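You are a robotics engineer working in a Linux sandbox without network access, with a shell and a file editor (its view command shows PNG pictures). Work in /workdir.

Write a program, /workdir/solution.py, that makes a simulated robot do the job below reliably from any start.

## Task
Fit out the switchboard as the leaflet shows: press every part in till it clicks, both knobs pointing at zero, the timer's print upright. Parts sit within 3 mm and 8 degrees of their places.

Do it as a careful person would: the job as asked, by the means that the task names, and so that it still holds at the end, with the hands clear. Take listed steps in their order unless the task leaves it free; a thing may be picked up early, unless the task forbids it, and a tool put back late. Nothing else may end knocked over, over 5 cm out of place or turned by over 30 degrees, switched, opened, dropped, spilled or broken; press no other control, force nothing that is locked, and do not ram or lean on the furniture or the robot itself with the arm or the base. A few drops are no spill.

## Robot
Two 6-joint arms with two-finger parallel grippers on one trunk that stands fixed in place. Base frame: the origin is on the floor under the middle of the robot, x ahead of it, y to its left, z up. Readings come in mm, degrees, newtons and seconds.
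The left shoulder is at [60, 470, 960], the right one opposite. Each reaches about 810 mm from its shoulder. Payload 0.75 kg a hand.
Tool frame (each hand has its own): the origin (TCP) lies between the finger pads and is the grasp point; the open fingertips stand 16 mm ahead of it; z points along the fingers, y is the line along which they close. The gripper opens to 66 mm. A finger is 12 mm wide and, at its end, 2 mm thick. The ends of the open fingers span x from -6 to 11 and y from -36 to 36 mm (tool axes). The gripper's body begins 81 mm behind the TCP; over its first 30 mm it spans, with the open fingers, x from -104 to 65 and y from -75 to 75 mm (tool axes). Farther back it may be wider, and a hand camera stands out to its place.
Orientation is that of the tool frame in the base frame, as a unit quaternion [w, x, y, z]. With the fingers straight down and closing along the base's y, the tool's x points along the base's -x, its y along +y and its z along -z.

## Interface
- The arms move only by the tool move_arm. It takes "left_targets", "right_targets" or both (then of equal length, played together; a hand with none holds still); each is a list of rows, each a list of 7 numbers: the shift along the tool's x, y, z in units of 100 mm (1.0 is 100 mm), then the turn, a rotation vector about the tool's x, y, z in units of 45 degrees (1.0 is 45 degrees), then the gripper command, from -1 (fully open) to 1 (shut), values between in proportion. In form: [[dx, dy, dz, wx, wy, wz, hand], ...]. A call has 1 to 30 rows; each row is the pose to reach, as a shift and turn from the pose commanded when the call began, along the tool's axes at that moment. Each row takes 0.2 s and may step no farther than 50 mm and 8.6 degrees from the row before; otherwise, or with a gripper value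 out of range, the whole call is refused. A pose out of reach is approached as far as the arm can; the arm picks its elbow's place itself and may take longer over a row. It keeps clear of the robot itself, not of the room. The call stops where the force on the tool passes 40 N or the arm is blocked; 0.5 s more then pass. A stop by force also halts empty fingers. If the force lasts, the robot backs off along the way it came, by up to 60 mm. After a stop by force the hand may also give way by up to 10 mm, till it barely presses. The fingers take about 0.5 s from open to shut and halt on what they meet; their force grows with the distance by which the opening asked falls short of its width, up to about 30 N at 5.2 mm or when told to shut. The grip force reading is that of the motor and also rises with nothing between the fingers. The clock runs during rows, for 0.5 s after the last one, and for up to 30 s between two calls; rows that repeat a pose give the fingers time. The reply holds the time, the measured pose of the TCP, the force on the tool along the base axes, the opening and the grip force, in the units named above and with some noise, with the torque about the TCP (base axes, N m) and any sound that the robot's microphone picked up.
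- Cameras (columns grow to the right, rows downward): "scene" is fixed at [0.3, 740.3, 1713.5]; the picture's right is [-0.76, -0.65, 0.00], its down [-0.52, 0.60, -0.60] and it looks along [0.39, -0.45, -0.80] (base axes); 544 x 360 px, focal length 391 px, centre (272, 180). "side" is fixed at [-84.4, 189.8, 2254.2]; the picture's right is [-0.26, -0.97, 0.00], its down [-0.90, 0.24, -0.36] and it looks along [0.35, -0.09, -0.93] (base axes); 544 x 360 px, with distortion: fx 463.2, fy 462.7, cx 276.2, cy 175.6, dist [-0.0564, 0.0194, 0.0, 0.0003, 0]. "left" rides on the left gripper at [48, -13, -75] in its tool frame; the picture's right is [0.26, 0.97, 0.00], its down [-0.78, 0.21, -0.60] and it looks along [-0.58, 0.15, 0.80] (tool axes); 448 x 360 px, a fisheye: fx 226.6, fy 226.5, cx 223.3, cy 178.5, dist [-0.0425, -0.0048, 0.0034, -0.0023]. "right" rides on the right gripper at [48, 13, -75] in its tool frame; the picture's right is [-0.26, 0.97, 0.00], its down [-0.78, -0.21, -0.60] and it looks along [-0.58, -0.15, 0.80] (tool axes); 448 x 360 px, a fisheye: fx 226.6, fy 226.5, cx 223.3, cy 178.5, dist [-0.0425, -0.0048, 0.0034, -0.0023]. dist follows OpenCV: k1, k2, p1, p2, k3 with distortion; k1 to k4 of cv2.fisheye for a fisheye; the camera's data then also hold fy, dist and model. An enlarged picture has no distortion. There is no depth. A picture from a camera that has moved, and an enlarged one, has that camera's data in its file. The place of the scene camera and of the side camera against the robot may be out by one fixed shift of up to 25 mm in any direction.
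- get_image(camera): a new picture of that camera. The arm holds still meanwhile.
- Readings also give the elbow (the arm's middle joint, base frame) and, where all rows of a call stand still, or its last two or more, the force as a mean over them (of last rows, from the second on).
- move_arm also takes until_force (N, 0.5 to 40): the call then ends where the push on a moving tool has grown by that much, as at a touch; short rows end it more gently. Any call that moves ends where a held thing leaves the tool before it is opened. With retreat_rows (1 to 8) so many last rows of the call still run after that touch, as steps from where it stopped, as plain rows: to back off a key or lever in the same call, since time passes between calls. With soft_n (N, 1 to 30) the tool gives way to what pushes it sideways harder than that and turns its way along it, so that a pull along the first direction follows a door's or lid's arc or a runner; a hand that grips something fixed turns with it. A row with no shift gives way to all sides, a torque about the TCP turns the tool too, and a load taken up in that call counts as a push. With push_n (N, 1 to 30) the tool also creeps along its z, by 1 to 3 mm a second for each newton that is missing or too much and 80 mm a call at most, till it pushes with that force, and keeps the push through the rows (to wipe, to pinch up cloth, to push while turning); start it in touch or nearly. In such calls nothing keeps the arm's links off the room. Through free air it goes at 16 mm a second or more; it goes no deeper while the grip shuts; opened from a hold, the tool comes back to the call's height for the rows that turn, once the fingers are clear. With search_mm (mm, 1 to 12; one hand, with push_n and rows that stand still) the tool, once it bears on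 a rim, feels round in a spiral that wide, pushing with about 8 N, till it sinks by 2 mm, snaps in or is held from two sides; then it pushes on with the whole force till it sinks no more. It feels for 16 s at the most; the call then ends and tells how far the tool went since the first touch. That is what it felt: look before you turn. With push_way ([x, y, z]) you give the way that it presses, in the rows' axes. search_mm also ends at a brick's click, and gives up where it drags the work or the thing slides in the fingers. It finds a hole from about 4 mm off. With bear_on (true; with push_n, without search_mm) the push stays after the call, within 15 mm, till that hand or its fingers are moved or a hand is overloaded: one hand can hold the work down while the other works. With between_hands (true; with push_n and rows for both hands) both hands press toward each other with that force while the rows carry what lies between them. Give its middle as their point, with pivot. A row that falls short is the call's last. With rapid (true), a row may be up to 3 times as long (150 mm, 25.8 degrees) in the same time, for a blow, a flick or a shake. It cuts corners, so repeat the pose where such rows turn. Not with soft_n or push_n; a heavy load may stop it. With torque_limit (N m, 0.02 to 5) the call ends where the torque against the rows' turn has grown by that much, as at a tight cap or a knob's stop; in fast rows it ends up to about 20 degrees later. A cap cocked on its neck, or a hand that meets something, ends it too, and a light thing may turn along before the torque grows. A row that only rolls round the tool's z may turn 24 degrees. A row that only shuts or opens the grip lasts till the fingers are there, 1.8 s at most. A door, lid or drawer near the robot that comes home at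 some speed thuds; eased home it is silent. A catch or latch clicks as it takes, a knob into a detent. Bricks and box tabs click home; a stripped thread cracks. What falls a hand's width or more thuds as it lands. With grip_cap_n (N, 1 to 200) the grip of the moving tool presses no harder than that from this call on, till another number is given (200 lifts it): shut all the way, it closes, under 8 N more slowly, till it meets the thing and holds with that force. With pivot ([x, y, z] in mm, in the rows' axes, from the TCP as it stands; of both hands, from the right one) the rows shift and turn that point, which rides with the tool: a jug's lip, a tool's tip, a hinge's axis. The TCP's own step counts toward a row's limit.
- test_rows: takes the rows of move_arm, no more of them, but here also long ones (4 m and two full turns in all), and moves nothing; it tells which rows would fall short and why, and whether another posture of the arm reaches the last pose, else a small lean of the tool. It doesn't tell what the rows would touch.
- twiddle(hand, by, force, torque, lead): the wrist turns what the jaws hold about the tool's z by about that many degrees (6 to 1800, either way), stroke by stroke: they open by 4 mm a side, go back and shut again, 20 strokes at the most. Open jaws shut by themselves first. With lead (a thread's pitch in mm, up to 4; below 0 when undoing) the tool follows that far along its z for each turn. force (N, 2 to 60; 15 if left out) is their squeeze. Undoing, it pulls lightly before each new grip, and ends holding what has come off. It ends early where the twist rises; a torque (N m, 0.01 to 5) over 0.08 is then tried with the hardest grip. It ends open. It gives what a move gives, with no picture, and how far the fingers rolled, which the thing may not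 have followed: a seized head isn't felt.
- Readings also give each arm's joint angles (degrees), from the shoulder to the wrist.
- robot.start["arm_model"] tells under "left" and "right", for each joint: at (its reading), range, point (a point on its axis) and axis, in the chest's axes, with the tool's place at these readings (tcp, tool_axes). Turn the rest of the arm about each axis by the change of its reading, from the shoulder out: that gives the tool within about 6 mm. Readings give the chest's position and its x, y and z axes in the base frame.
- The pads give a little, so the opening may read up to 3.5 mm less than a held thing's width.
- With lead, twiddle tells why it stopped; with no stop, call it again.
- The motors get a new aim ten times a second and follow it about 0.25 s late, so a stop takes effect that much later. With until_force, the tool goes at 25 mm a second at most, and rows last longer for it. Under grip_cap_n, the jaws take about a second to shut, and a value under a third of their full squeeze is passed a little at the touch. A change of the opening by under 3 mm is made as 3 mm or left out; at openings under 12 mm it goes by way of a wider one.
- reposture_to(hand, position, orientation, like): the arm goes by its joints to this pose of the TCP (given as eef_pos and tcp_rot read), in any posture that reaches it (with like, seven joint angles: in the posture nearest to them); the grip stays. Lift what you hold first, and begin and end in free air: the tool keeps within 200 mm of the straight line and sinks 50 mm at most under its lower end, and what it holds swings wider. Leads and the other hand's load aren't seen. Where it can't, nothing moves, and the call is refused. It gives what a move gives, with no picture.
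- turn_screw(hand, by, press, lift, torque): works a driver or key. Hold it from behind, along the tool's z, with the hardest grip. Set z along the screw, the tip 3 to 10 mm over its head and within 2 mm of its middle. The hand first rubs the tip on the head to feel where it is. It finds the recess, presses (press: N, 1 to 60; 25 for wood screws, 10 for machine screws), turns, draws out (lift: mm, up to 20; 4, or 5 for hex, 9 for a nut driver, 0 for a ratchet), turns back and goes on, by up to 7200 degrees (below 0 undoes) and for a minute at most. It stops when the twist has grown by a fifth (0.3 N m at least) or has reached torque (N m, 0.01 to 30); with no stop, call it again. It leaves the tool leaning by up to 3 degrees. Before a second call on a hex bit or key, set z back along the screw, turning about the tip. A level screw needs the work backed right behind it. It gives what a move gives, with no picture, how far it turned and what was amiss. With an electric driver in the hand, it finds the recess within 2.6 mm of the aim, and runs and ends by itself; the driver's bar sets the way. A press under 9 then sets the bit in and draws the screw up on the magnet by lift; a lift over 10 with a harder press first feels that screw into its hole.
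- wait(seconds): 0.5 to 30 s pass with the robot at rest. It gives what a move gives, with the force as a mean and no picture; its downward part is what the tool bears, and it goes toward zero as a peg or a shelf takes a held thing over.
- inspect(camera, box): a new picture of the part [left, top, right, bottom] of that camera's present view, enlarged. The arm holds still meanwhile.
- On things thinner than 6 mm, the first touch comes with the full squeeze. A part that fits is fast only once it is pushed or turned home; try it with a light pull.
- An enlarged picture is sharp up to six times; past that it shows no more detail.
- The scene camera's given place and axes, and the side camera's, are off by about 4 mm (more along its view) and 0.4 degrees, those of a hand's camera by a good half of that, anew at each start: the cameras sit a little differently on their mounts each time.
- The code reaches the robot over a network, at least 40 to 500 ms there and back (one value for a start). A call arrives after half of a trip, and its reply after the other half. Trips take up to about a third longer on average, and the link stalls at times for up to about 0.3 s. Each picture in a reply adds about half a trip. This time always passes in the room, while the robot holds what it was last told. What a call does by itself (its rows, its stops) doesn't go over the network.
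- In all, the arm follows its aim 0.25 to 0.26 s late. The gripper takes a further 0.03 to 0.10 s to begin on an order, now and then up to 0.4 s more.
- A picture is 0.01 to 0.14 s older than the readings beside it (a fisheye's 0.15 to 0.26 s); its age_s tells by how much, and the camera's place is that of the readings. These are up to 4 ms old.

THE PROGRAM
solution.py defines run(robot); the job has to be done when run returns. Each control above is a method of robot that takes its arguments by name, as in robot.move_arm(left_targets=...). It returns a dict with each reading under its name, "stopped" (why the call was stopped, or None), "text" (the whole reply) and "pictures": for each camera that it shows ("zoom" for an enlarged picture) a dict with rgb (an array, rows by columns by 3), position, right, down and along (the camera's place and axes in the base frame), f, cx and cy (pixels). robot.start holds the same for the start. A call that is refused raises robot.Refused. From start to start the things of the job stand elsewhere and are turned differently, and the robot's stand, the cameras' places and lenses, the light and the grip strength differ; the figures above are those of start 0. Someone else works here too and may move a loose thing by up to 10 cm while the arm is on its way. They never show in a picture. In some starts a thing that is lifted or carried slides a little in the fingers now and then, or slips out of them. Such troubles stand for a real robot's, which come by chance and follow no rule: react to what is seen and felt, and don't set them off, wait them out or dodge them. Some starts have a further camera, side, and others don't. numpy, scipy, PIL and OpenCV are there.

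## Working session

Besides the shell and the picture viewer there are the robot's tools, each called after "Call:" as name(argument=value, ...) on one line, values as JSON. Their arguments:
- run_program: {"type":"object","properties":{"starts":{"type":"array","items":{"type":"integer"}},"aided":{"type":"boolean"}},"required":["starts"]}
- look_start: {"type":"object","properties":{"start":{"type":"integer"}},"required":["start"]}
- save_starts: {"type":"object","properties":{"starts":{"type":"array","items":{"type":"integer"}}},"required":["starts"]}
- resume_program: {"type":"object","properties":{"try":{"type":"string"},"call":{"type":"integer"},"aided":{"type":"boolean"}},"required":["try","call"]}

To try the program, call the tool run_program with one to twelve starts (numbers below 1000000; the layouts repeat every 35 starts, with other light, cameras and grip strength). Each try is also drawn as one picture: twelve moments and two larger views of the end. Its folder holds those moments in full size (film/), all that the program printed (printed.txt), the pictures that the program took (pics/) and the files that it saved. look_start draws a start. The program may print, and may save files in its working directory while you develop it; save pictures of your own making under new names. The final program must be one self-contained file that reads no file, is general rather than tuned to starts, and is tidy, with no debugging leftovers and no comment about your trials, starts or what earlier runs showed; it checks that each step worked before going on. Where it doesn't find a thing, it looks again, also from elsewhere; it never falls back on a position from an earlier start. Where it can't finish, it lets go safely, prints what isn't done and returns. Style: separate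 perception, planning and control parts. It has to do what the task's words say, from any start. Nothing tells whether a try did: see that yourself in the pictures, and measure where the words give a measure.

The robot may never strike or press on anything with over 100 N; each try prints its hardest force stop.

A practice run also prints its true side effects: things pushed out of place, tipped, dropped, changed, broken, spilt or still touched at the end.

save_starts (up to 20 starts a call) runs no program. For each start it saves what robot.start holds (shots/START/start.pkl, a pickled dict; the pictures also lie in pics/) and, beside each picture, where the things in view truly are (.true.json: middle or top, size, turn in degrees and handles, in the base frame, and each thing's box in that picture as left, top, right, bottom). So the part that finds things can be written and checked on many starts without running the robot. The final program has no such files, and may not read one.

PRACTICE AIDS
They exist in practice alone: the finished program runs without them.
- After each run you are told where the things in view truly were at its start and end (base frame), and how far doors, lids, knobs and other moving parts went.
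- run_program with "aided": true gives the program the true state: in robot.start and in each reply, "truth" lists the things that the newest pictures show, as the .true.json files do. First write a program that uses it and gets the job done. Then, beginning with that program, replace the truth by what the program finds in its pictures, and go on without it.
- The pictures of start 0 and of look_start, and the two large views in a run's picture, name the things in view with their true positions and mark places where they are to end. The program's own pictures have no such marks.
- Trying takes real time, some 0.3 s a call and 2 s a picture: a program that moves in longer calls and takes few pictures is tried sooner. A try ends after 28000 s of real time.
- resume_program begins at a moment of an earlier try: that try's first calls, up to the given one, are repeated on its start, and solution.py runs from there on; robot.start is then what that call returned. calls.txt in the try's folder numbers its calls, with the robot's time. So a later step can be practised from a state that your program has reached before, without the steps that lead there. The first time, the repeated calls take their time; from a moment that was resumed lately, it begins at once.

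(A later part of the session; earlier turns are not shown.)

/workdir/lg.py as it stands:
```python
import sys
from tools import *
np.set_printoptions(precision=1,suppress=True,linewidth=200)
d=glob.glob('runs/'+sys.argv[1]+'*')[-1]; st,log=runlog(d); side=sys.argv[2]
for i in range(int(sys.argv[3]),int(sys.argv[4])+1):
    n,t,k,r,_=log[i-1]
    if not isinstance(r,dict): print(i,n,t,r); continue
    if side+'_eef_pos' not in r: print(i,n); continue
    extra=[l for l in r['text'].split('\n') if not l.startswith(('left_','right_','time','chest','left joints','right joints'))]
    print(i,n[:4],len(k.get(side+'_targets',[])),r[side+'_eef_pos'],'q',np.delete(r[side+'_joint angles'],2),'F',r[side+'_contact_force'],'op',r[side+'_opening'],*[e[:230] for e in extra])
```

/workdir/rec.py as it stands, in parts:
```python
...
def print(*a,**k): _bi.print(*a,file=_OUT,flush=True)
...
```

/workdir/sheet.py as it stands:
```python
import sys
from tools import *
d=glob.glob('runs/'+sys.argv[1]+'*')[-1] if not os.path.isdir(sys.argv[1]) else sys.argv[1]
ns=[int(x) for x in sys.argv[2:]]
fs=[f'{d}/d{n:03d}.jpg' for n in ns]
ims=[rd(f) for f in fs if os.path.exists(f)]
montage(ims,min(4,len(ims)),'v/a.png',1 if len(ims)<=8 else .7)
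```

```bash
cd /workdir && cat src/a_geom.py src/b_shape.py; sed -n 1,60p src/f_kin.py
```

```text
import contextlib
import functools
import itertools

import cv2
import numpy as np
from scipy.spatial import ConvexHull
from scipy.spatial.transform import Rotation


# ======================================================================================
# Geometry.  Lengths are mm, angles degrees, poses 4x4 matrices.
# ======================================================================================

def unit(v):
    return v / np.maximum(np.linalg.norm(v, axis=-1, keepdims=True), 1e-9)


def pose(at=(0, 0, 0), axes=np.eye(3)):
    T = np.eye(4)
    T[:3, :3], T[:3, 3] = axes, at
    return T


def shift(x, y, z):
    return pose((x, y, z))


def turn(axis, degrees):
    """The turn about an axis, for one angle or many."""
    i, j = {"x": (1, 2), "y": (2, 0), "z": (0, 1)}[axis]
    c, s = np.cos(np.radians(degrees)), np.sin(np.radians(degrees))
    T = np.zeros(np.shape(degrees) + (4, 4)) + np.eye(4)
    T[..., i, i], T[..., i, j], T[..., j, i], T[..., j, j] = c, -s, s, c
    return T


def inverse(T):
    return pose(-T[:3, :3].T @ T[:3, 3], T[:3, :3].T)


def apply(T, points):
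    return np.asarray(points, float) @ T[:3, :3].T + T[:3, 3]


def step_pose(step):
    """The pose for a shift and a rotation vector, given as six numbers."""
    return pose(step[:3], cv2.Rodrigues(np.radians(np.asarray(step[3:], float)))[0])


def pose_step(T):
    return np.r_[T[:3, 3], Rotation.from_matrix(T[:3, :3]).as_rotvec(degrees=True)]


def gap(A, B):
    """Distance and angle between two poses."""
    step = pose_step(inverse(A) @ B)
    return np.linalg.norm(step[:3]), np.linalg.norm(step[3:])


def heading(v):
    return np.degrees(np.arctan2(v[1], v[0]))


def wrap(degrees, period=360.0):
    return (degrees + period / 2) % period - period / 2


class Shape:
    """A rigid thing made of rounded boxes, upright cylinders and dark marks on top faces.

    boxes: (middle, size, rounding); cylinders: (x, y, radius, bottom, top, rounding);
    patches: (middle, size, sign) and discs: (middle, radius, sign) are flat, and darker (sign 1)
    or lighter (sign -1) than what is round them.
    """

    def __init__(self, boxes=(), cylinders=(), patches=(), discs=(), spacing=2.0):
        self.boxes = [(np.array(c, float), np.array(s, float) / 2, r) for c, s, r in boxes]
        self.cylinders = list(cylinders)
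        self.spacing = spacing
        ridges = [e for box in self.boxes for e in self._box_ridges(*box)]
        ridges += [e for cylinder in self.cylinders for e in self._rims(*cylinder)]
        self.ridges = [np.concatenate(column) for column in zip(*ridges)]
        marks = [e for patch in patches for e in self._patch_edges(*patch)]
        marks += [self._disc_edge(*disc) for disc in discs]
        self.marks = [np.concatenate(column) for column in zip(*marks)]
        self.solids = [middle + half * list(itertools.product((-1, 1), repeat=3)) for middle, half, _ in self.boxes]
        self.solids += [np.concatenate([(x, y, z) + (radius - less) * self._round(radius) for z, less in
                                        ((bottom, 0), (top - 0.6 * r, 0), (top, 0.6 * r))])
                        for x, y, radius, bottom, top, r in self.cylinders]
        self.corners = np.concatenate(self.solids or [np.zeros((0, 3))])

    def _along(self, half):
        n = int(np.clip(np.sqrt(half * 8) / self.spacing * 2, 2, 60))
        return ((np.arange(n) + 0.5) / n * 2 - 1)[:, None] * half

    def _round(self, radius):
        n = int(np.clip(np.sqrt(radius) * 16 / self.spacing, 8, 60))
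        angle = (np.arange(n) + 0.5) / n * 2 * np.pi
        return np.c_[np.cos(angle), np.sin(angle), 0 * angle]

    def _box_ridges(self, middle, half, r):
        axes = np.eye(3)
        for k, si, sj in itertools.product(range(3), (-1, 1), (-1, 1)):
            i, j = (k + 1) % 3, (k + 2) % 3
            core = middle + si * (half[i] - r) * axes[i] + sj * (half[j] - r) * axes[j]
            core = core + self._along(half[k] - r) * axes[k]
            ones = np.ones((len(core), 1))
            yield core, ones * si * axes[i], ones * sj * axes[j], ones * r

    def _rims(self, x, y, radius, bottom, top, r):
        out = self._round(radius)
        ones = np.ones((len(out), 1))
        for z, way, rounding in ((top, 1, r), (bottom, -1, 0.0)):
            core = np.array([x, y, z - way * rounding]) + out * (radius - rounding)
            yield core, out, ones * [0, 0, way], ones * rounding

    def _patch_edges(self, middle, size, sign):
        axes = np.eye(3)
        for i, way in itertools.product(range(2), (-1, 1)):
            at = middle + way * size[i] / 2 * axes[i] + self._along(size[1 - i] / 2) * axes[1 - i]
            yield at, np.ones((len(at), 1)) * way * sign * axes[i]

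    def _disc_edge(self, middle, radius, sign):
        out = self._round(radius)
        return middle + out * radius, out * sign

    def outline(self, eye):
        """Edge points as seen from eye: (points, tangents, outward directions, kind, seen).

        Kind 0 is a silhouette, 1 a crease between two faces, 2 a mark that is lighter outward.
        """
        parts = []
        if self.ridges:
            core, a, b, r = self.ridges
            ray = eye - core
            da, db = (ray * a).sum(1, keepdims=True), (ray * b).sum(1, keepdims=True)
            crease = (da > 0) & (db > 0)
            out = unit(np.where(crease, a + b, a * np.abs(db) + b * np.abs(da)))
            grazing = np.minimum(da, db) < 0.08 * np.linalg.norm(ray, axis=1, keepdims=True)
            sharp = ~crease | ((r < 1.1) & ~grazing)
            seen = ((da > 0) | (db > 0)) & sharp
            parts.append((core + r * out, np.cross(a, b), out, crease[:, 0] * 1, seen[:, 0]))
        for x, y, radius, bottom, top, r in self.cylinders:
            z = self._along((top - r - bottom) / 2) + (top - r + bottom) / 2
            flat = (eye - [x, y, 0]) * [1, 1, 0]
            cos = min(radius / max(np.linalg.norm(flat), 1e-6), 1.0)
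            for way in (-1, 1):
                out = unit(flat) * cos + way * np.sqrt(1 - cos ** 2) * np.cross([0, 0, 1], unit(flat))
                ones = np.ones((len(z), 1))
                parts.append((np.array([x, y, 0]) + radius * out + z * [0, 0, 1], ones * [0, 0, 1],
                              ones * out, np.zeros(len(z), int),
                              np.full(len(z), cos < 1 and top - r - bottom > 4)))
        if self.marks:
            at, out = self.marks
            parts.append((at, np.cross([0, 0, 1], out), out, np.full(len(at), 2),
                          unit(eye - at)[:, 2] > 0.25))
        return [np.concatenate(column) for column in zip(*parts)]

    def hides(self, eye, points, grow=0.0):
        """Which of the points this shape covers, seen from eye."""
        ray = points - eye
        ray = np.where(np.abs(ray) < 1e-9, 1e-9, ray)
        covered = np.zeros(len(points), bool)
        for middle, half, r in self.boxes:
            half = half + grow - 0.3 * r
            a, b = (middle - half - eye) / ray, (middle + half - eye) / ray
            near, far = np.minimum(a, b).max(1), np.maximum(a, b).min(1)
            covered |= (near < far) & (near < 1) & (far > 0)
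        for x, y, radius, bottom, top, r in self.cylinders:
            flat, off = ray[:, :2], eye[:2] - [x, y]
            aa, bb = (flat ** 2).sum(1), flat @ off
            root = bb ** 2 - aa * (off @ off - (radius + grow - 0.3 * r) ** 2)
            width = np.sqrt(np.maximum(root, 0))
            a, b = (bottom - grow - eye[2]) / ray[:, 2], (top + grow - 0.3 * r - eye[2]) / ray[:, 2]
            near = np.maximum((-bb - width) / aa, np.minimum(a, b))
            far = np.minimum((-bb + width) / aa, np.maximum(a, b))
            covered |= (root > 0) & (near < far) & (near < 1) & (far > 0)
        return covered

    def distance(self, points):
        """Distance of each point from the shape, below zero inside it."""
        def outside(d):
            return np.linalg.norm(np.maximum(d, 0), axis=-1) + np.minimum(d.max(-1), 0)

        distances = [outside(np.abs(points - middle) - half + r) - r for middle, half, r in self.boxes]
        for x, y, radius, bottom, top, r in self.cylinders:
            out, z = np.hypot(points[..., 0] - x, points[..., 1] - y) - radius, points[..., 2]
            distances.append(np.maximum(outside(np.stack([out + r, z - top + r], -1)) - r, bottom - z))
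        return np.min(distances, axis=0)
# ======================================================================================
# The arms: kinematics, the gripper's shape and the calibration against the board.
# ======================================================================================

SIDES = ("left", "right")
UPPER_ARM, FOREARM, HAND_LENGTH = (59.55, 300.0), 300.0, 199.7
FULL_OPENING = 66.0
DOWN = turn("y", 180)
# The +y finger of a shut gripper in slices: z, x from, x to, y from, y to
FINGER = ((16, -2.5, 7.5, 0, 1.5), (-39, -17.5, 22.5, 3, 25), (-56, -24, 33, 4, 27), (-85, -24, 33, 4, 27))
# Rail, wrist, camera housing and hand camera: x, y and z ranges
GRIPPER_BODY = (((-30, 25), (-76, 76), (-115, -81)), ((-38, 38), (-35, 35), (-230, -115)),
                ((-113, -56), (-26, 26), (-148, -98)), ((40, 66), (-26, 26), (-90, -66)))


class Linkage:
    """Kinematics of one arm."""

    def __init__(self, model, chest):
        turning = [i for i, axis in enumerate(model["axis"]) if np.linalg.norm(axis) > 0.5]
        self.turning = turning
        self.limits = np.array(model["range"])[turning]
        self.shoulder = np.array(model["point"][1]) + chest
        self.sense = np.sign(model["axis"][0][2])

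    def frames(self, q):
        """The pose of each joint (its axis: z, y, y, z, y, z) and at last that of the tool."""
        s, q = self.sense, np.asarray(q).T
        links = (pose(self.shoulder) @ turn("z", s * q[0]), turn("y", q[1]),
                 shift(UPPER_ARM[0], 0, UPPER_ARM[1]) @ turn("y", q[2]),
                 shift(0, 0, FOREARM) @ turn("z", s * q[3]), turn("y", q[4]), turn("z", s * q[5]),
                 shift(0, 0, HAND_LENGTH))
        return list(itertools.accumulate(links, np.matmul))

    def forward(self, q):
        return self.frames(q)[-1]

    def jacobian(self, q, point=None):
        """Shift (mm) and turn (degrees) of a point that rides on the tool, per degree of each joint."""
        *joints, tool = self.frames(q)
        axes = np.array([T[:3, 1] if i in (1, 2, 4) else self.sense * T[:3, 2] for i, T in enumerate(joints)])
        levers = (tool[:3, 3] if point is None else point) - np.array([T[:3, 3] for T in joints])
        return np.r_[np.radians(np.cross(axes, levers)).T, axes.T]

    def solve(self, tool):
        """The joint angles for one pose or many, elbow up and wrist bent forward; NaN where it is too far."""
        wrist = tool[..., :3, 3] - HAND_LENGTH * tool[..., :3, 2] - self.shoulder
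        upper, crank = np.hypot(*UPPER_ARM), np.arctan2(*UPPER_ARM)
        cos = ((wrist ** 2).sum(-1) - upper ** 2 - FOREARM ** 2) / (2 * upper * FOREARM)
        bend = np.arccos(np.where(abs(cos) < 1, cos, np.nan))
        waist = np.arctan2(wrist[..., 1], wrist[..., 0])
        shoulder = (np.arctan2(np.hypot(wrist[..., 0], wrist[..., 1]), wrist[..., 2]) - crank
                    - np.arctan2(FOREARM * np.sin(bend), upper + FOREARM * cos))
        pitch = shoulder + bend + crank
        along = np.stack([np.cos(waist) * np.sin(pitch), np.sin(waist) * np.sin(pitch), np.cos(pitch)], -1)
        across = np.stack([-np.sin(waist), np.cos(waist), 0 * waist], -1)
        M = np.stack([np.cross(across, along), across, along], -2) @ tool[..., :3, :3]
        return np.degrees(np.stack([self.sense * waist, shoulder, bend + crank,
                                    self.sense * np.arctan2(M[..., 1, 2], M[..., 0, 2]),
                                    np.arccos(np.clip(M[..., 2, 2], -1, 1)),
```

```bash
cd /workdir && grep -n "" runs/023_start13/out.txt | sed -n '/== red lens right stops 0/,$p' | cut -c1-170 | head -150
```

```text
269:== red lens right stops 0   cost 0.2 width 23 z [-0.2  0.  -1. ] t=976
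270:[86 c622]    see 0.86 [ 1.8  1.2 -4.1] 0.7 err [ 3.3 -5.9 -4.4] tilt 0/0
271:    at pick [-0.6  0.4 -0.3] [-3.9  0.   2.9]
272:[87 c632]    held 21.9 0.84 [ 0.1  0.  -0.1 -0.8 -0.9 -0. ]
273:[88 c634]    held 21.9 0.93 [-0.8  0.6  0.5  0.   0.2  0. ]
274:[89 c638]    held 21.9 0.82 [-0.8  0.3 -1.6  0.7  0.8 -0. ]
275:    board 0.49 [-0.6 -0.6  0.5 -0.1 -0.1  0.6]
276:    over [-1.6 -0.2  2.7]
277:    down [-0.1 -0.7 -0.4] [-4.3 -6.2  1.4]
278:    rub -1.2 0.0 1.5 [-1.1  6.2 -2.9] [-6.9 -1.5  3.2]
279:    push 5 [-5.4  2.8  6.9] [-2.4 -0.3 11.7]
280:    push 10 [-5.4  2.8  6.7] [-2.3  0.8 16.8]
281:    push 15 [-5.4  2.9  6.5] [-5.2 -2.1 19.1]
282:    push 19 [-5.3  2.7  5.8] [-7.  -6.6 21.6]
283:    push 23 [-6.5  0.2 -3. ] [-2.3  0.5 23.7]
284:    board 0.57 [-1.7  0.6 -1.8 -0.5 -0.8 -0. ]
285:[90 c652]    seat 0.49 [-0.4  0.5 -0.8  0.7 -1.1  0. ]
286:    board 0.58 [-2.3 -0.1  0.3 -0.2 -0.1  0. ]
287:[91 c657]    seat 0.62 [-1.1  0.9  8.6 -1.2 -0.4 -0. ]
288:  press right [ 0.1  0.1 -1. ]
289:    board 0.46 [-1.6 -0.5 -0.5  0.5 -0.1  0. ]
290:[92 c661]    seat 0.38 [-0.4 -1.1 -0.3 -0.9  1.2 -0. ]
291:    push 8 [ -2.3  -3.3 -10.8] [ 0.2 -0.8  1.8]
292:      heard thud
293:    push 16 [ -2.8  -3.9 -14.7] [-3.3 -4.7 26.2]
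294:    push 22 [ -2.6  -3.9 -14.8] [-4.  -7.  35.6]
295:       []
296:    board 0.68 [-0.8  0.1  0.7  0.2 -0.   0.3]
297:[93 c677]    seat 0.42 [ 0.2 -1.1 -1.   0.3  1.1 -0. ]
298:== yellow lens left stops 0   cost 0.8 width 23 z [-0.4 -0.2 -0.9] t=1052
299:[94 c680]    see 0.81 [-2.  -0.  -3.5] 0.2 
300:    at pick [-0.2  0.5  1. ] [ 1.1 -0.6  3.4]
301:[95 c689]    held 22.1 0.95 [ 0.6 -0.6  1.  -0.1  0.1  0. ]
302:[96 c691]    held 22.1 0.94 [ 0.  -0.1  0.6 -0.   0.1 -0. ]
303:[97 c693]    held 22.1 0.95 [-0.1 -0.3  0.2 -0.3  0.   0. ]
304:[98 c695]    held 22.1 0.95 [ 0.  -0.3  0.3 -0.1  0.   0. ]
305:[99 c700]    held 22.1 0.93 [-0.3 -0.6  0.1 -0.   0.4  0. ]
306:    board 0.50 [ 0.  -0.1  1.3  0.1  0.3 -0. ]
307:    over [-0.9  0.   3.1]
308:    down [-2.2 -0.7 -3.7] [ 1.1 -1.4  5.8]
309:    push 5 [-0.8  0.8  5. ] [-7.3 10.6  6.2]
310:    push 10 [-0.9  1.1 -0.8] [ 0.5 -0.8  8.8]
311:    push 15 [-0.9  0.1 -2.6] [ 2.8 -4.7 17. ]
312:      heard snap
313:    push 19 [-0.6  0.2 -3.7] [ 4.3 -4.6 23.9]
314:    board 0.47 [-0.1  0.1  0.3 -0.2 -0.4 -0.2]
315:[100 c715]    seat 0.79 [-0.6 -0.7 -0.7 -0.1  0.1  0. ]
316:== green lens left stops 0   cost 1.7 width 23 z [ 0.1 -0.6 -0.8] t=1104
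317:[101 c717]    see 0.77 [-0.2 -1.6 -3.9] 0.4 
318:    at pick [-0.  -0.9  0.9] [ 1.2 -1.   2.6]
319:[102 c729]    held 21.9 0.92 [0.3 1.  1.3 1.1 0.4 0. ]
320:[103 c731]    held 21.9 0.95 [ 0.   0.2 -0.   0.  -0.1  0. ]
321:[104 c735]    held 21.9 0.93 [ 0.1  0.4  0.4 -0.1  0.  -0. ]
322:    board 0.49 [-0.2  1.   0.8 -0.3  0.   0.2]
323:    over [-1.5  1.2  4.3]
324:    down [ 0.9 -0.7 -0.2] [-0.7  1.9  2.4]
325:    rub -1.2 0.0 1.5 [-0.5  0.3 -2.8] [ 1.1 -2.8  5.5]
326:    push 5 [0.1 0.2 7. ] [-0.7  1.8  7.1]
327:    push 10 [-0.5  0.7  2.5] [-4.1  9.  11.2]
328:    push 15 [-0.4  0.5  2.5] [-4.5  9.2 17.4]
329:    push 19 [-0.4  0.3  2.3] [-3.3  6.8 22. ]
330:    push 23 [-0.4  0.3  2.1] [ 0.6  1.2 23.9]
331:    board 0.59 [-0.3  0.4  0.9 -0.4 -0.3  0.1]
332:[105 c750]    seat 0.48 [-0.1  0.2  2.8 -0.6 -0.3  0. ]
333:    board 0.53 [ 0.2  0.6  1.4 -0.6 -0.5  0.1]
334:[106 c755]    seat 0.83 [ 1.  -1.   0.4  0.8 -0.5  0. ]
335:  press right [ 0. -0. -1.]
336:    board 0.48 [-1.1  0.1  0.8  0.8 -0.1  0. ]
337:[107 c759]    seat 0.87 [-0.2 -0.4 -0.3 -2.7  1.1  0. ]
338:      heard snap
339:    push 8 [-0.4  0.2  1.1] [-5.1 -4.  11.3]
340:    board 0.40 [-0.6 -0.3  2.2 -0.1  0.3  0.1]
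341:[108 c770]    seat 0.85 [-0.5 -0.2 -2.5 -2.2  0.3  0. ]
342:== knob right stops 0   cost 0.4 width 28 z [ 0.1 -0.2 -1. ] t=1176
343:[109 c773]    see 0.72 [-1.9  0.5 -5.4] 1.3 
344:    at pick [-1.3  0.6  0.6] [-8.1 -0.7  6.5]
345:[110 c784]    held 26.9 0.76 [ 0.6 -1.   1.3 -1.2 -1.5 -0.5]
346:[111 c786]    held 26.9 0.80 [ 0.7 -1.  -0.2 -0.6 -0.3 -0.3]
347:[112 c790]    held 26.9 0.80 [ 0.  -0.9 -0.2 -0.1  0.2 -0. ]
348:    board 0.55 [-2.5  0.1 -1.  -0.1 -0.2  0.3]
349:    over [-0.2 -0.2  2.7]
350:    down [-1.5  0.2 -0.6] [ 0.  -0.7 13.4]
351:    rub -1.2 0.0 1.5 [-1.2 -1.6 -0.9] [-8.3  3.3  7. ]
352:    rub -0.5 -0.0 1.5 [-0.9  0.7 -0.8] [-7.4 -3.7  5.8]
353:    rub 0.1 0.1 1.7 [-0.  -0.4 -1.6] [-9.6  5.1  5.1]
354:    rub 0.8 0.2 2.0 [ 0.1  0.6 -4.1] [-6.2 -4.6  2.8]
355:    push 5 [-0.3  0.   2.4] [-2.1 -0.4  3.7]
356:    push 10 [ 0.4  0.6 -0.1] [ 0.8  3.6 17.4]
357:      heard snap
358:    push 15 [ 0.3  0.7 -1.3] [-0.5  1.2 22.8]
359:    board 0.54 [-1.8  0.2 -1.  -0.1 -0.1  0.2]
360:[113 c805]    seat 0.77 [ 0.2 -0.3 -0.5 -1.5 -0.7  0.3]
361:== knob right stops 0   cost 1.5 width 28 z [ 0. -0. -1.] t=1224
362:[114 c807]    see 0.57 [-2.2 -1.1 -4.3] 0.5 
363:    at pick [ 1.3 -0.2  1.6] [-15.5  -5.6   1.7]
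364:[115 c820]    held 26.2 0.68 [ 0.2  0.2 -0.1  1.5 -0.   0.6]
365:[116 c823]    held 26.2 0.74 [-0.2  0.2 -1.2  0.3 -0.4 -0.6]
366:    off plan 3.7 1.5
367:[117 c827]    held 26.2 0.68 [ 0.2  0.3 -0.  -0.4  0.3 -0.1]
368:    off plan 3.7 1.1
369:    board 0.52 [-0.8 -0.8  0.8  0.5 -0.4  0.1]
370:    over [-1.   0.4  3.1]
371:    down [ 1.1  0.9 -1.4] [-3.8 -3.4  6.6]
372:    rub -1.2 0.0 1.5 [ 1.4  0.1 -1.3] [-2.7  3.5  9.2]
373:    rub -0.5 -1.1 1.5 [-0.6  0.1 -3.2] [-4.  -2.8  1.8]
374:    push 5 [-0.7 -0.8  2.5] [1.2 0.7 3.5]
375:    push 10 [-0.4 -0.8 -0.2] [-2.8 -0.9 12.9]
376:      heard snap
377:    push 15 [-0.2 -1.  -1.8] [-4.5 -3.3 19.8]
378:    board 0.58 [-0.5 -0.6  0.8  0.2 -0.3  0. ]
379:[118 c843]    seat 0.58 [ 0.3 -0.4 -1.6  1.1 -0.6  0.1]
380:calls 844 robot time 1280.5 real 881 cpu 75
```

View /workdir/runs/023_start13/film.png

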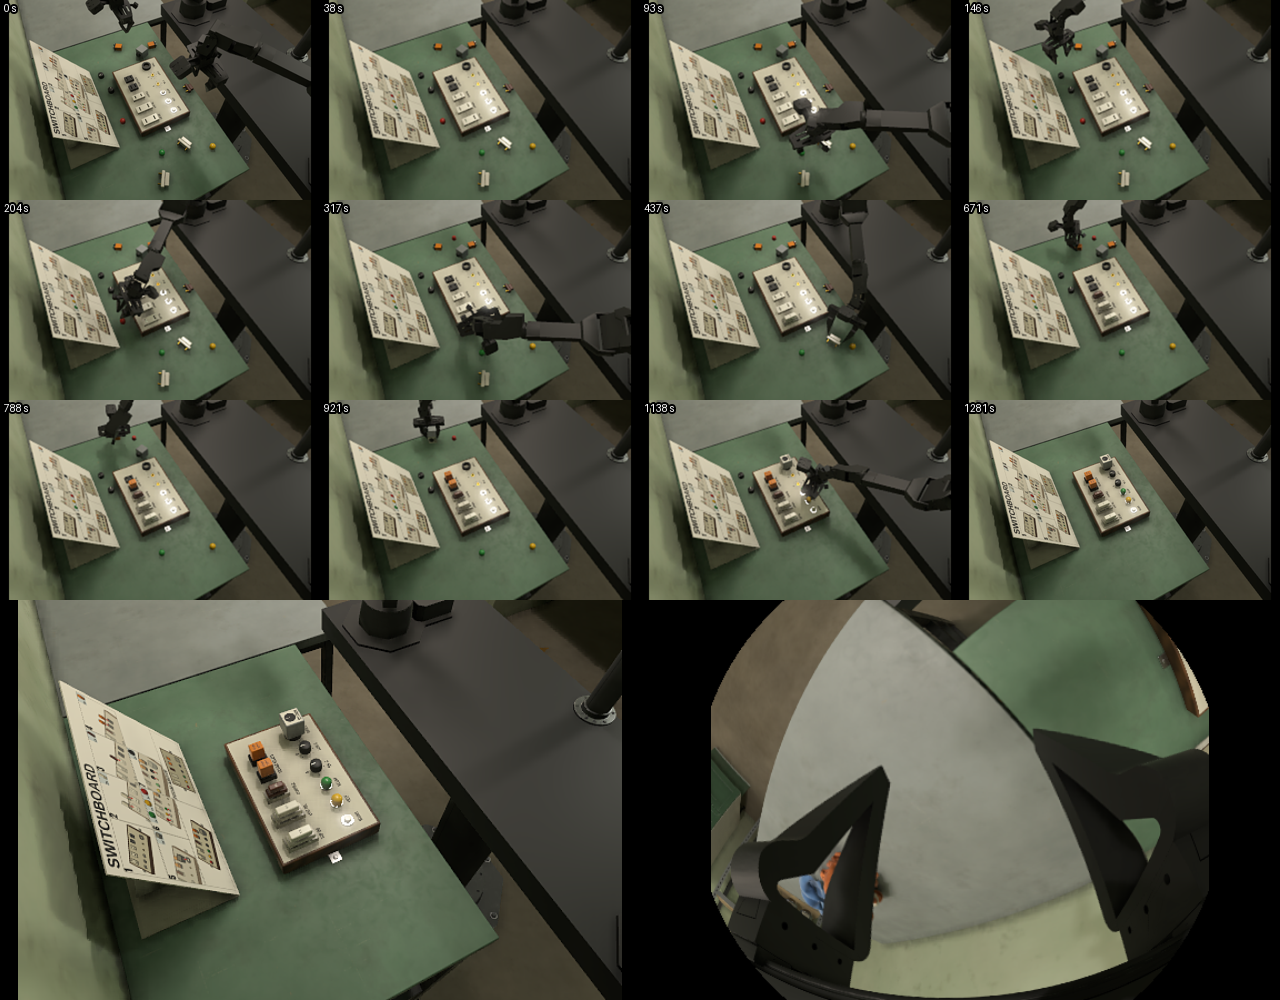

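```bash
cd /workdir && grep -n "" runs/023_start15/out.txt | sed -n '/== red lens left stops 0/,/== yellow/p' | cut -c1-170 | head -90; python sheet.py runs/023_start13 89 90 91 92 93 105 106 107; cp v/a.png v/b.png
```

```text
217:== red lens left stops 0   cost 0.8 width 23 z [ 0.4  0.1 -0.9] t=881
218:[71 c505]    see 0.92 [-0.   0.7 -3.7] 0.3 err [-3.1  1.1 -3.9] tilt 0/0
219:    at pick [-0.1 -1.5  0.8] [-9.3  4.   4. ]
220:[72 c517]    held 21.6 0.91 [ 1.2 -0.   1.2 -0.2  1.5  0. ]
221:[73 c519]    held 21.6 0.86 [ 0.4  0.4 -0.4 -1.4 -1.1 -0. ]
222:[74 c523]    held 21.6 0.86 [ 0.2  0.5 -1.3  0.1  3.  -0. ]
223:    board 0.44 [-0.8  0.1  0.1 -0.2 -0.2 -0.1]
224:    over [-0.8 -0.2  4.4]
225:    down [ 0.5  0.1 -2. ] [-2.   2.1  2.3]
226:    rub -1.2 0.0 1.5 [ 0.2 -1.5 -2.8] [-7.6  2.2  3.8]
227:    push 5 [-0.8 -0.9  6.9] [-2.4  1.7  7.5]
228:    push 10 [-0.2 -0.6  5.8] [-0.3  0.5 11.5]
229:    push 15 [0.  0.1 3.4] [ 4.5 -5.7 15.1]
230:    push 19 [-0.   0.1  1.2] [-0.6  0.9 21.2]
231:    push 23 [0.  0.1 1. ] [-0.7  1.6 28. ]
232:    board 0.41 [-0.3  0.2 -0.8  0.1 -0.3 -0. ]
233:[75 c538]    seat 0.49 [-0.6 -0.7  0.6 -0.6 -1.1 -0. ]
234:    board 0.47 [-0.1  0.2  1.  -0.3 -0.5  0.1]
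235:[76 c543]    seat 0.56 [ 0.3  0.6  0.3 -0.4 -0.1 -0. ]
236:  press right [ 0.1  0.1 -1. ]
237:    board 0.40 [-1.1  0.  -0.3  0.  -0.3  0.2]
238:[77 c547]    seat 0.63 [-2.4 -1.   2.  -0.9 -2.2 -0. ]
239:    push 8 [1.1 2.3 3.8] [ 3.9  4.3 12.4]
240:    push 16 [0.9 2.1 3.7] [ 3.6  5.3 18.2]
241:    push 22 [0.9 2.1 3.6] [ 1.9  3.3 22.8]
242:    push 26 [0.9 2.2 3.5] [ 4.2  4.5 27.6]
243:    push 30 [0.8 2.1 3.4] [-4.5 -3.8 26.3]
244:    push 33 [0.7 2.  3.4] [-7.1 -7.5 28.2]
245:       []
246:    board 0.70 [-0.7  0.1  2.7 -0.9  0.1  0.1]
247:[78 c565]    seat 0.36 [-2.1 -0.9  3.1 -1.8 -0.9 -0. ]
248:== red lens right stops 0   cost 0.6 width 23 z [-0.1  0.4 -0.9] t=977
249:    board 0.43 [-0.1  0.8  0.2  0.3  0.  -0.1]
250:[79 c568]    seat 0.25 [ 0.3 -0.3 -0.5 -0.3 -0.4 -0. ]
251:  TROUBLE the part isn't on its seat c568
252:[80 c571]  study red lens right [449.8 -19.7 749.6] 0.00 err [  1.6 -36.2 -49.1] tilt 0/20 True
253:== yellow lens right stops 0   cost 0.3 width 23 z [ 0.2 -0.1 -1. ] t=1057
```

View /workdir/v/b.png

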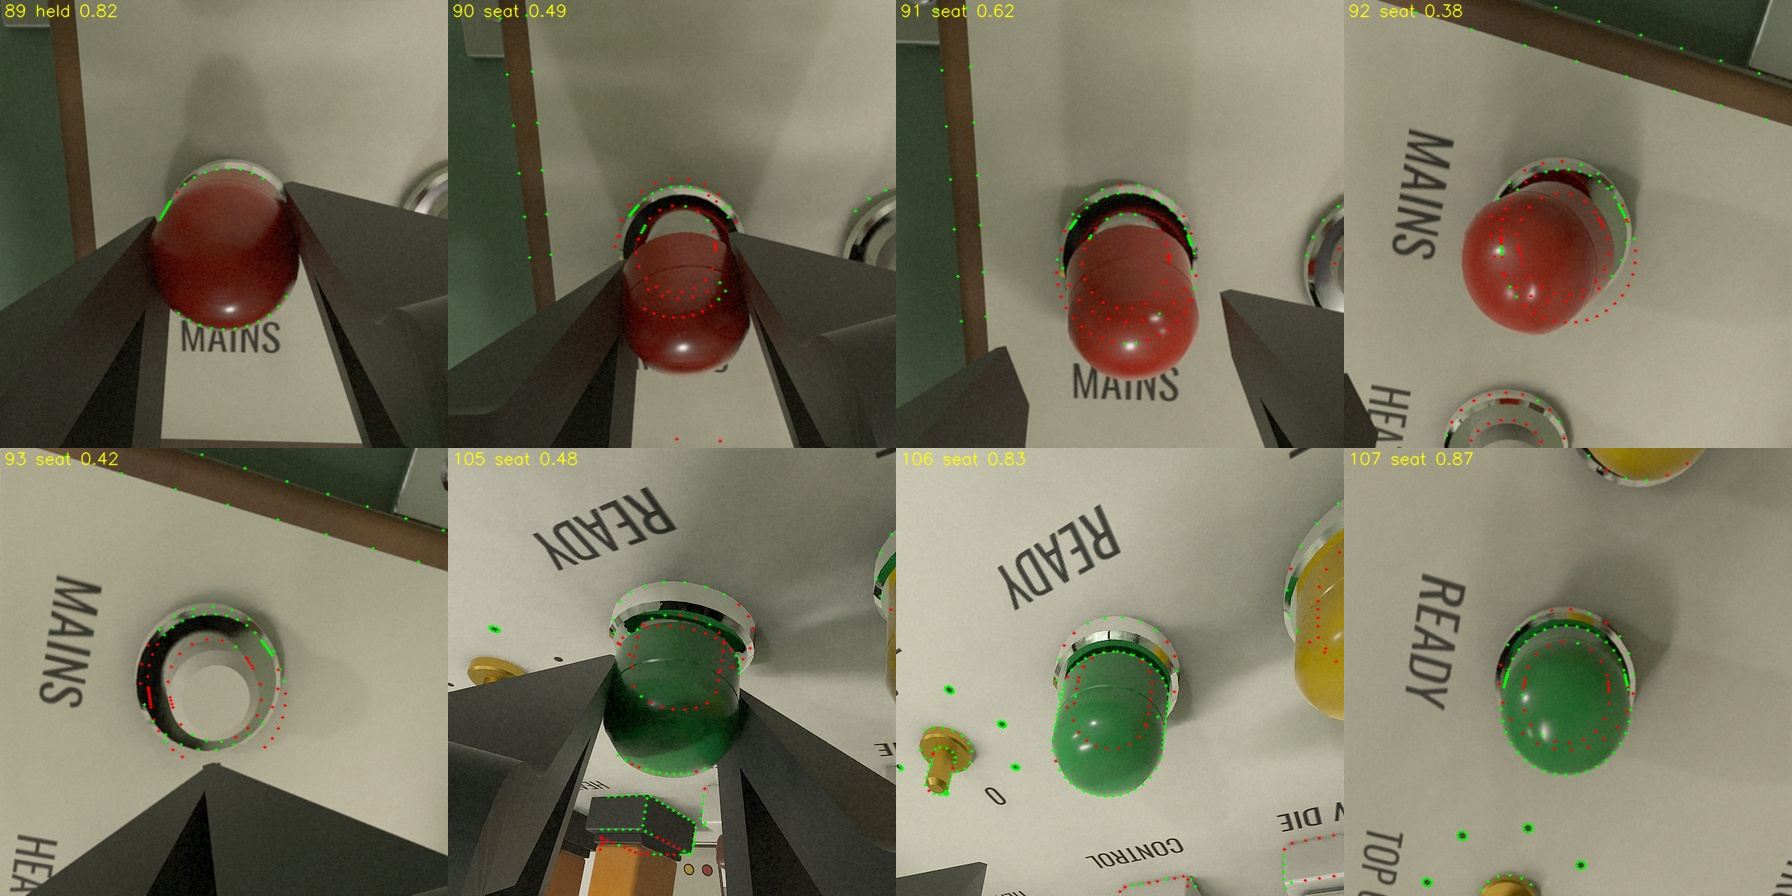

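```bash
cd /workdir && python sheet.py runs/023_start15 72 73 74 75 76 77 78 79; python lg.py 023_start15 left 520 543
```

```text
520 move 4 [454.6, -18.0, 848.3] q [51.8 46.4 62.1 -3.5 46.4  9.2] F [-4.6, 5.9, 1.9] op 21.6
521 move 4 [455.7, -19.5, 838.5] q [51.9 47.2 62.6 -3.7 44.5  9.4] F [2.2, -1.7, 3.3] op 21.6
522 move 4 [456.0, -19.9, 825.4] q [51.9 48.4 63.  -3.7 43.   9.5] F [2.9, -1.9, 3.3] op 21.6
523 inspect
524 get_image
525 move 2 [450.4, -17.6, 815.3] q [52.1 47.  68.6 -4.2 36.4 10.6] F [9.9, -11.0, -4.0] op 21.6
526 move 2 [449.0, -19.1, 820.8] q [52.2 46.2 69.2 -3.6 35.9  9.9] F [6.7, -8.7, -3.7] op 21.6
527 move 2 [449.5, -17.9, 820.9] q [52.2 46.2 69.1 -4.3 36.3 10.9] F [-6.5, 8.6, 1.3] op 21.6
528 move 2 [450.7, -19.0, 822.1] q [52.2 46.4 68.6 -4.5 36.4 10.5] F [-3.2, 5.2, 2.8] op 21.6
529 move 4 [451.7, -19.8, 815.7] q [52.2 47.1 68.6 -4.8 35.5 10.7] F [-2.0, 2.1, 2.3] op 21.6
530 move 5 [450.3, -20.6, 814.9] q [52.4 47.3 68.4 -4.7 35.9 10.8] F [-2.9, 7.4, 3.8] op 21.6
531 move 3 [450.7, -20.4, 814.7] q [52.3 47.3 68.3 -4.4 35.9 10.7] F [-2.4, 1.7, 7.5] op 21.6
532 move 3 [451.3, -20.0, 813.6] q [52.2 47.4 68.3 -4.2 35.7 10.5] F [-0.3, 0.5, 11.5] op 21.6
533 move 3 [451.6, -19.4, 811.2] q [52.1 47.7 68.3 -4.1 35.6 10.4] F [4.5, -5.7, 15.1] op 22.0
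534 move 3 [451.6, -19.4, 809.0] q [52.1 47.9 68.4 -4.1 35.4 10.5] F [-0.6, 0.9, 21.2] op 21.6
535 move 3 [451.7, -19.4, 808.8] q [52.1 47.9 68.4 -3.9 35.4 10.4] F [-0.7, 1.6, 28.0] op 21.6
536 move 3 [451.5, -19.2, 809.5] q [52.  47.8 68.4 -3.9 35.5 10.3] F [-0.8, 0.7, 0.5] op 21.6
537 get_image
538 inspect
539 move 2 [451.3, -18.8, 809.8] q [52.  47.8 68.4 -3.9 35.5 10.3] F [1.6, -1.1, -0.7] op 21.6
540 move 2 [451.2, -18.6, 809.7] q [52.  47.8 68.4 -3.8 35.6 10.3] F [-0.5, 0.0, -0.9] op 30.8
541 move 6 [449.1, -18.2, 850.8] q [52.  43.8 67.4 -2.8 40.8  9.2] F [-0.9, 0.9, -6.3] op 30.8
542 get_image
543 inspect
```

View /workdir/v/a.png

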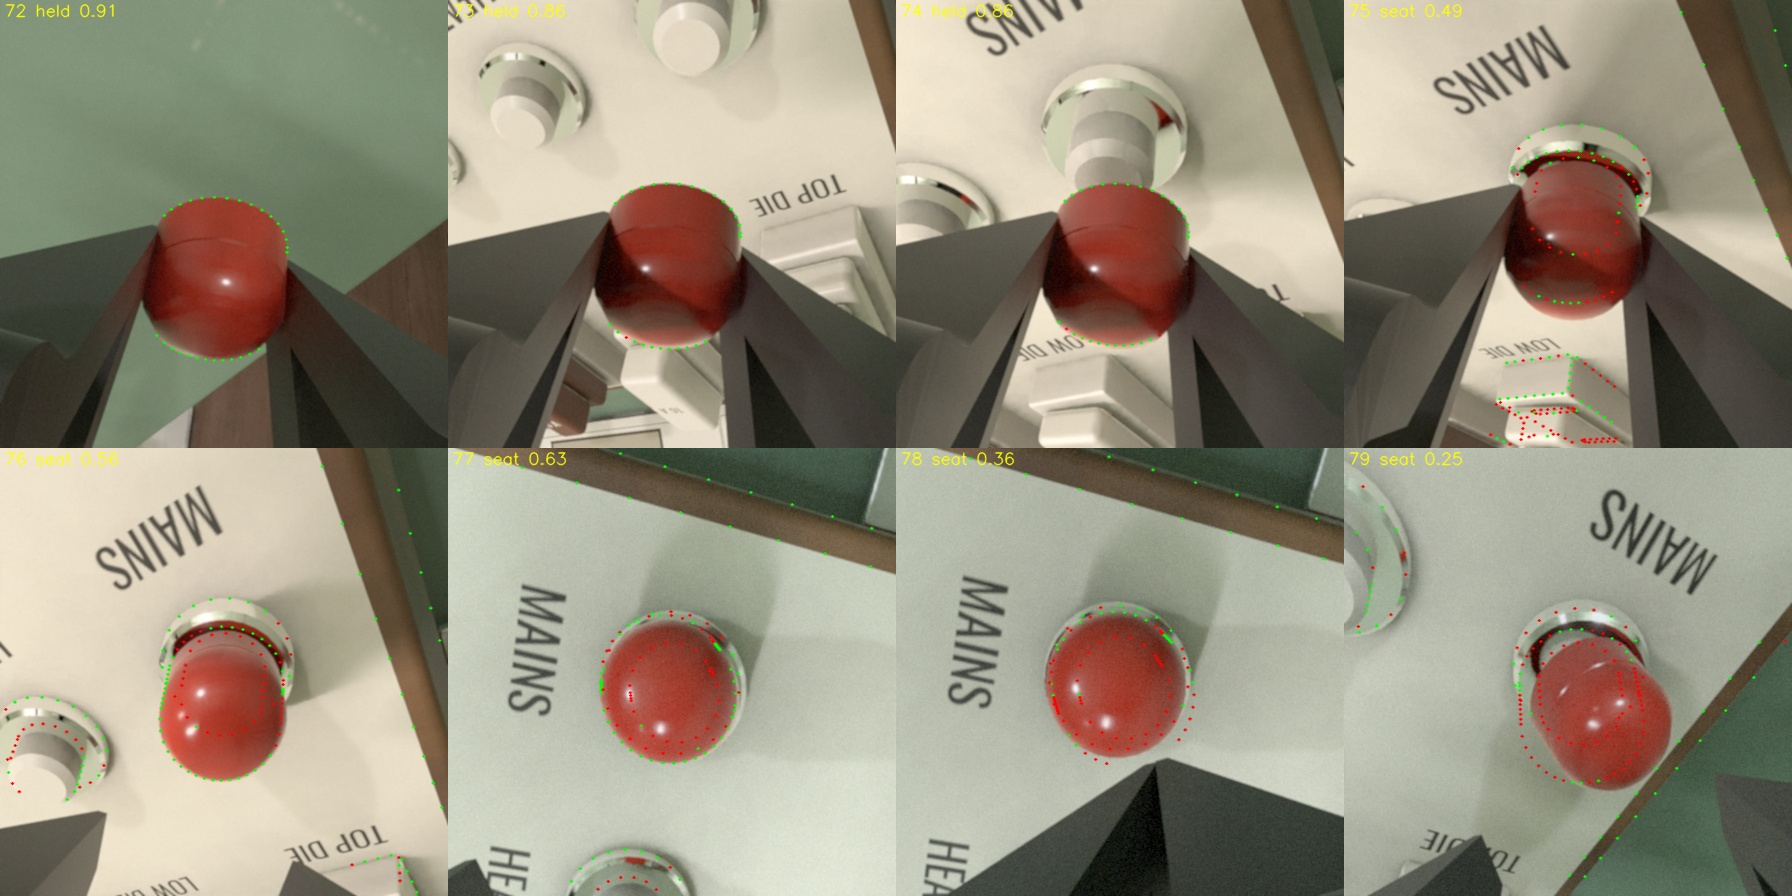

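```bash
cd /workdir && cat > ins.py <<'E'
import sys,re,glob
for f in sorted(sum((glob.glob('runs/'+a+'*/out.txt') for a in sys.argv[1].split(',')),[])):
    cur=None; out=[]
    for l in open(f):
        if l.startswith('=='):
            if cur and len(cur)>1: out.append(cur)
            m=re.match(r'== (.*) (left|right) stops (\d).*width (\d+) z (\[.*\])',l); cur=['%s %s %s w%s %s'%(f[5:-8].replace('start',''),m[1],m[2][0],m[4],m[5].replace(' ',''))]
            continue
        if cur is None: continue
        v=re.findall(r'\[([^\]]*)\]',l); s=l.strip()
        num=lambda i:[float(x) for x in v[i].split()]
        if s.startswith('down'): cur.append('| D%.1f'%num(0)[2])
        elif s.startswith('rub'): cur.append('%.1f'%num(0)[2])
        elif s.startswith('trial'): cur.append('T%.1f'%num(0)[2])
        elif s.startswith('push'): cur.append('p%s:%.1f'%(s.split()[1],num(0)[2]))
        elif s.startswith('heard'): cur.append(s[6:].upper())
        elif s.startswith('press'): cur.append('PRESS')
        elif ' seat ' in s and s.startswith('['): cur.append('(s%s z%.1f)'%(s.split('seat')[1].split()[0],num(1)[2]))
        elif 'TROUBLE' in s and len(cur)>1: cur.append('TROUBLE')
    if cur and len(cur)>1: out.append(cur)
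    for c in out:
        if len(sys.argv)<3 or sys.argv[2] in c[0]: print(' '.join(c))
E
for k in lens knob; do python ins.py 023 $k; done
```

```text
023_1 red lens l w23 [0.-0.-1.] | D-1.4 -2.9 p5:6.9 p10:5.9 p15:-0.8 SNAP p19:-2.0 (s0.82 z-1.9)
023_1 yellow lens l w23 [0.0.-1.] | D-2.1 -3.1 p5:2.8 p10:-0.5 SNAP p15:-1.6 (s0.87 z0.8)
023_1 green lens l w23 [0.2-0.4-0.9] | D-1.0 -1.6 -2.3 p5:7.6 p10:5.5 p15:2.1 p19:0.8 p23:-0.4 (s0.91 z0.6) (s0.82 z0.6) PRESS (s0.88 z1.3) p8:0.9 p16:0.8 SNAP p22:-0.2 (s0.88 z-0.8)
023_13 red lens r w23 [-0.20.-1.] | D-0.4 -2.9 p5:6.9 p10:6.7 p15:6.5 p19:5.8 p23:-3.0 (s0.49 z-0.8) (s0.62 z8.6) PRESS (s0.38 z-0.3) p8:-10.8 THUD p16:-14.7 p22:-14.8 (s0.42 z-1.0)
023_13 yellow lens l w23 [-0.4-0.2-0.9] | D-3.7 p5:5.0 p10:-0.8 p15:-2.6 SNAP p19:-3.7 (s0.79 z-0.7)
023_13 green lens l w23 [0.1-0.6-0.8] | D-0.2 -2.8 p5:7.0 p10:2.5 p15:2.5 p19:2.3 p23:2.1 (s0.48 z2.8) (s0.83 z0.4) PRESS (s0.87 z-0.3) SNAP p8:1.1 (s0.85 z-2.5)
023_14 red lens l w23 [-0.1-0.4-0.9] | D-2.6 p5:7.1 p10:6.6 p15:6.2 p19:5.9 p23:-1.9 (s0.44 z5.3) (s0.47 z-0.8) PRESS (s0.43 z-5.6) SNAP (s0.88 z-0.7)
023_14 yellow lens l w23 [-0.3-0.3-0.9] | D-1.2 -3.7 p5:5.8 p10:0.5 p15:0.2 p19:-2.2 p23:-2.3 (s0.70 z3.8) (s0.76 z-1.2) PRESS (s0.85 z1.8) p8:-0.4 SNAP p16:-1.5 (s0.86 z0.6)
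023_14 green lens r w23 [0.40.2-0.9] | D-2.2 p5:6.4 p10:2.3 p15:2.0 p19:1.6 p23:0.7 (s0.64 z4.6) (s0.71 z0.6) PRESS (s0.81 z-1.1) p8:0.7 SNAP p16:-0.4 (s0.83 z-3.2)
023_15 red lens l w23 [0.40.1-0.9] | D-2.0 -2.8 p5:6.9 p10:5.8 p15:3.4 p19:1.2 p23:1.0 (s0.49 z0.6) (s0.56 z0.3) PRESS (s0.63 z2.0) p8:3.8 p16:3.7 p22:3.6 p26:3.5 p30:3.4 p33:3.4 (s0.36 z3.1)
023_15 red lens r w23 [-0.10.4-0.9] (s0.25 z-0.5) TROUBLE
023_15 yellow lens r w23 [0.2-0.1-1.] | D-2.9 p5:5.4 p10:4.3 p15:-1.6 SNAP p19:-3.0 (s0.79 z-0.9)
023_15 green lens r w23 [0.20.4-0.9] | D-3.5 p5:3.1 p10:0.3 SNAP p15:-1.0 (s0.78 z-1.1)
023_7 red lens l w23 [0.4-0.2-0.9] | D-1.7 -2.9 p5:2.6 p10:0.9 p15:0.7 SNAP p19:-0.1 (s0.78 z-0.9)
023_7 yellow lens l w23 [-0.4-0.2-0.9] | D1.2 -1.7 -2.6 p5:7.2 p10:1.5 p15:0.5 SNAP p19:-0.4 (s0.79 z-1.1)
023_7 green lens l w23 [0.40.4-0.8] | D-1.6 -1.4 -1.3 -2.8 p5:3.3 p10:0.8 SNAP p15:-0.4 (s0.82 z-0.4)
023_8 red lens l w23 [0.4-0.1-0.9] | D-2.0 -4.3 p5:1.4 SNAP p10:0.0 (s0.82 z-0.6)
023_8 yellow lens r w23 [-0.1-0.2-1.] | D0.7 -3.0 p5:5.9 p10:0.1 SNAP p15:-2.6 (s0.81 z-1.5)
023_8 green lens l w23 [-0.0.2-1.] | D-2.2 p5:1.3 p10:-0.9 p15:-1.9 p19:-2.0 p23:-2.1 (s0.84 z-2.0) SNAP (s0.84 z-1.1)
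023_1 knob r w28 [0.60.-0.8] | D-1.0 -1.2 -1.6 -4.3 p5:3.5 p10:0.8 p15:0.4 SNAP p19:-0.9 (s0.78 z-1.0)
023_1 knob r w28 [0.-0.-1.] | D-1.1 -1.2 -1.5 -1.7 -1.8 -4.5 p5:2.4 p10:0.3 SNAP p15:-1.2 (s0.61 z-1.6)
023_13 knob r w28 [0.1-0.2-1.] | D-0.6 -0.9 -0.8 -1.6 -4.1 p5:2.4 p10:-0.1 SNAP p15:-1.3 (s0.77 z-0.5)
023_13 knob r w28 [0.-0.-1.] | D-1.4 -1.3 -3.2 p5:2.5 p10:-0.2 SNAP p15:-1.8 (s0.58 z-1.6)
023_14 knob r w28 [0.2-0.1-1.] | D1.7 -0.5 -0.6 -3.8 p5:2.8 p10:0.0 p15:-0.3 SNAP p19:-1.6 (s0.75 z-1.0)
023_14 knob r w28 [-0.1-0.2-1.] | D-0.7 -0.7 -1.2 -4.5 p5:3.3 p10:0.3 p15:-0.8 SNAP p19:-1.7 (s0.64 z-1.0)
023_15 knob r w28 [-0.10.2-1.] | D-1.9 -3.7 p5:2.8 p10:-0.5 p15:-1.0 SNAP p19:-2.0 (s0.66 z-1.8)
023_15 knob r w28 [0.2-0.4-0.9] | D-1.3 -1.3 -2.0 -4.5 p5:3.2 p10:-0.1 SNAP p15:-1.9 (s0.77 z-1.2)
023_7 knob r w28 [0.-0.-1.] | D-0.4 -1.6 -2.3 p5:4.8 p10:1.0 p15:0.0 SNAP p19:-0.8 (s0.69 z-1.4)
023_7 knob r w28 [-0.1-0.4-0.9] | D-0.7 -0.7 -0.6 -0.5 -1.5 -4.1 p5:3.5 p10:0.9 SNAP p15:-0.8 (s0.63 z-0.7)
023_8 knob r w28 [0.-0.-1.] | D0.8 -1.9 -3.1 p5:5.6 p10:5.4 p15:2.1 SNAP p19:0.9 (s0.72 z-1.0)
023_8 knob r w28 [0.-0.-1.] | D-0.9 -1.3 -3.8 p5:0.9 p10:-0.7 SNAP p15:-1.9 (s0.67 z-0.7)
```

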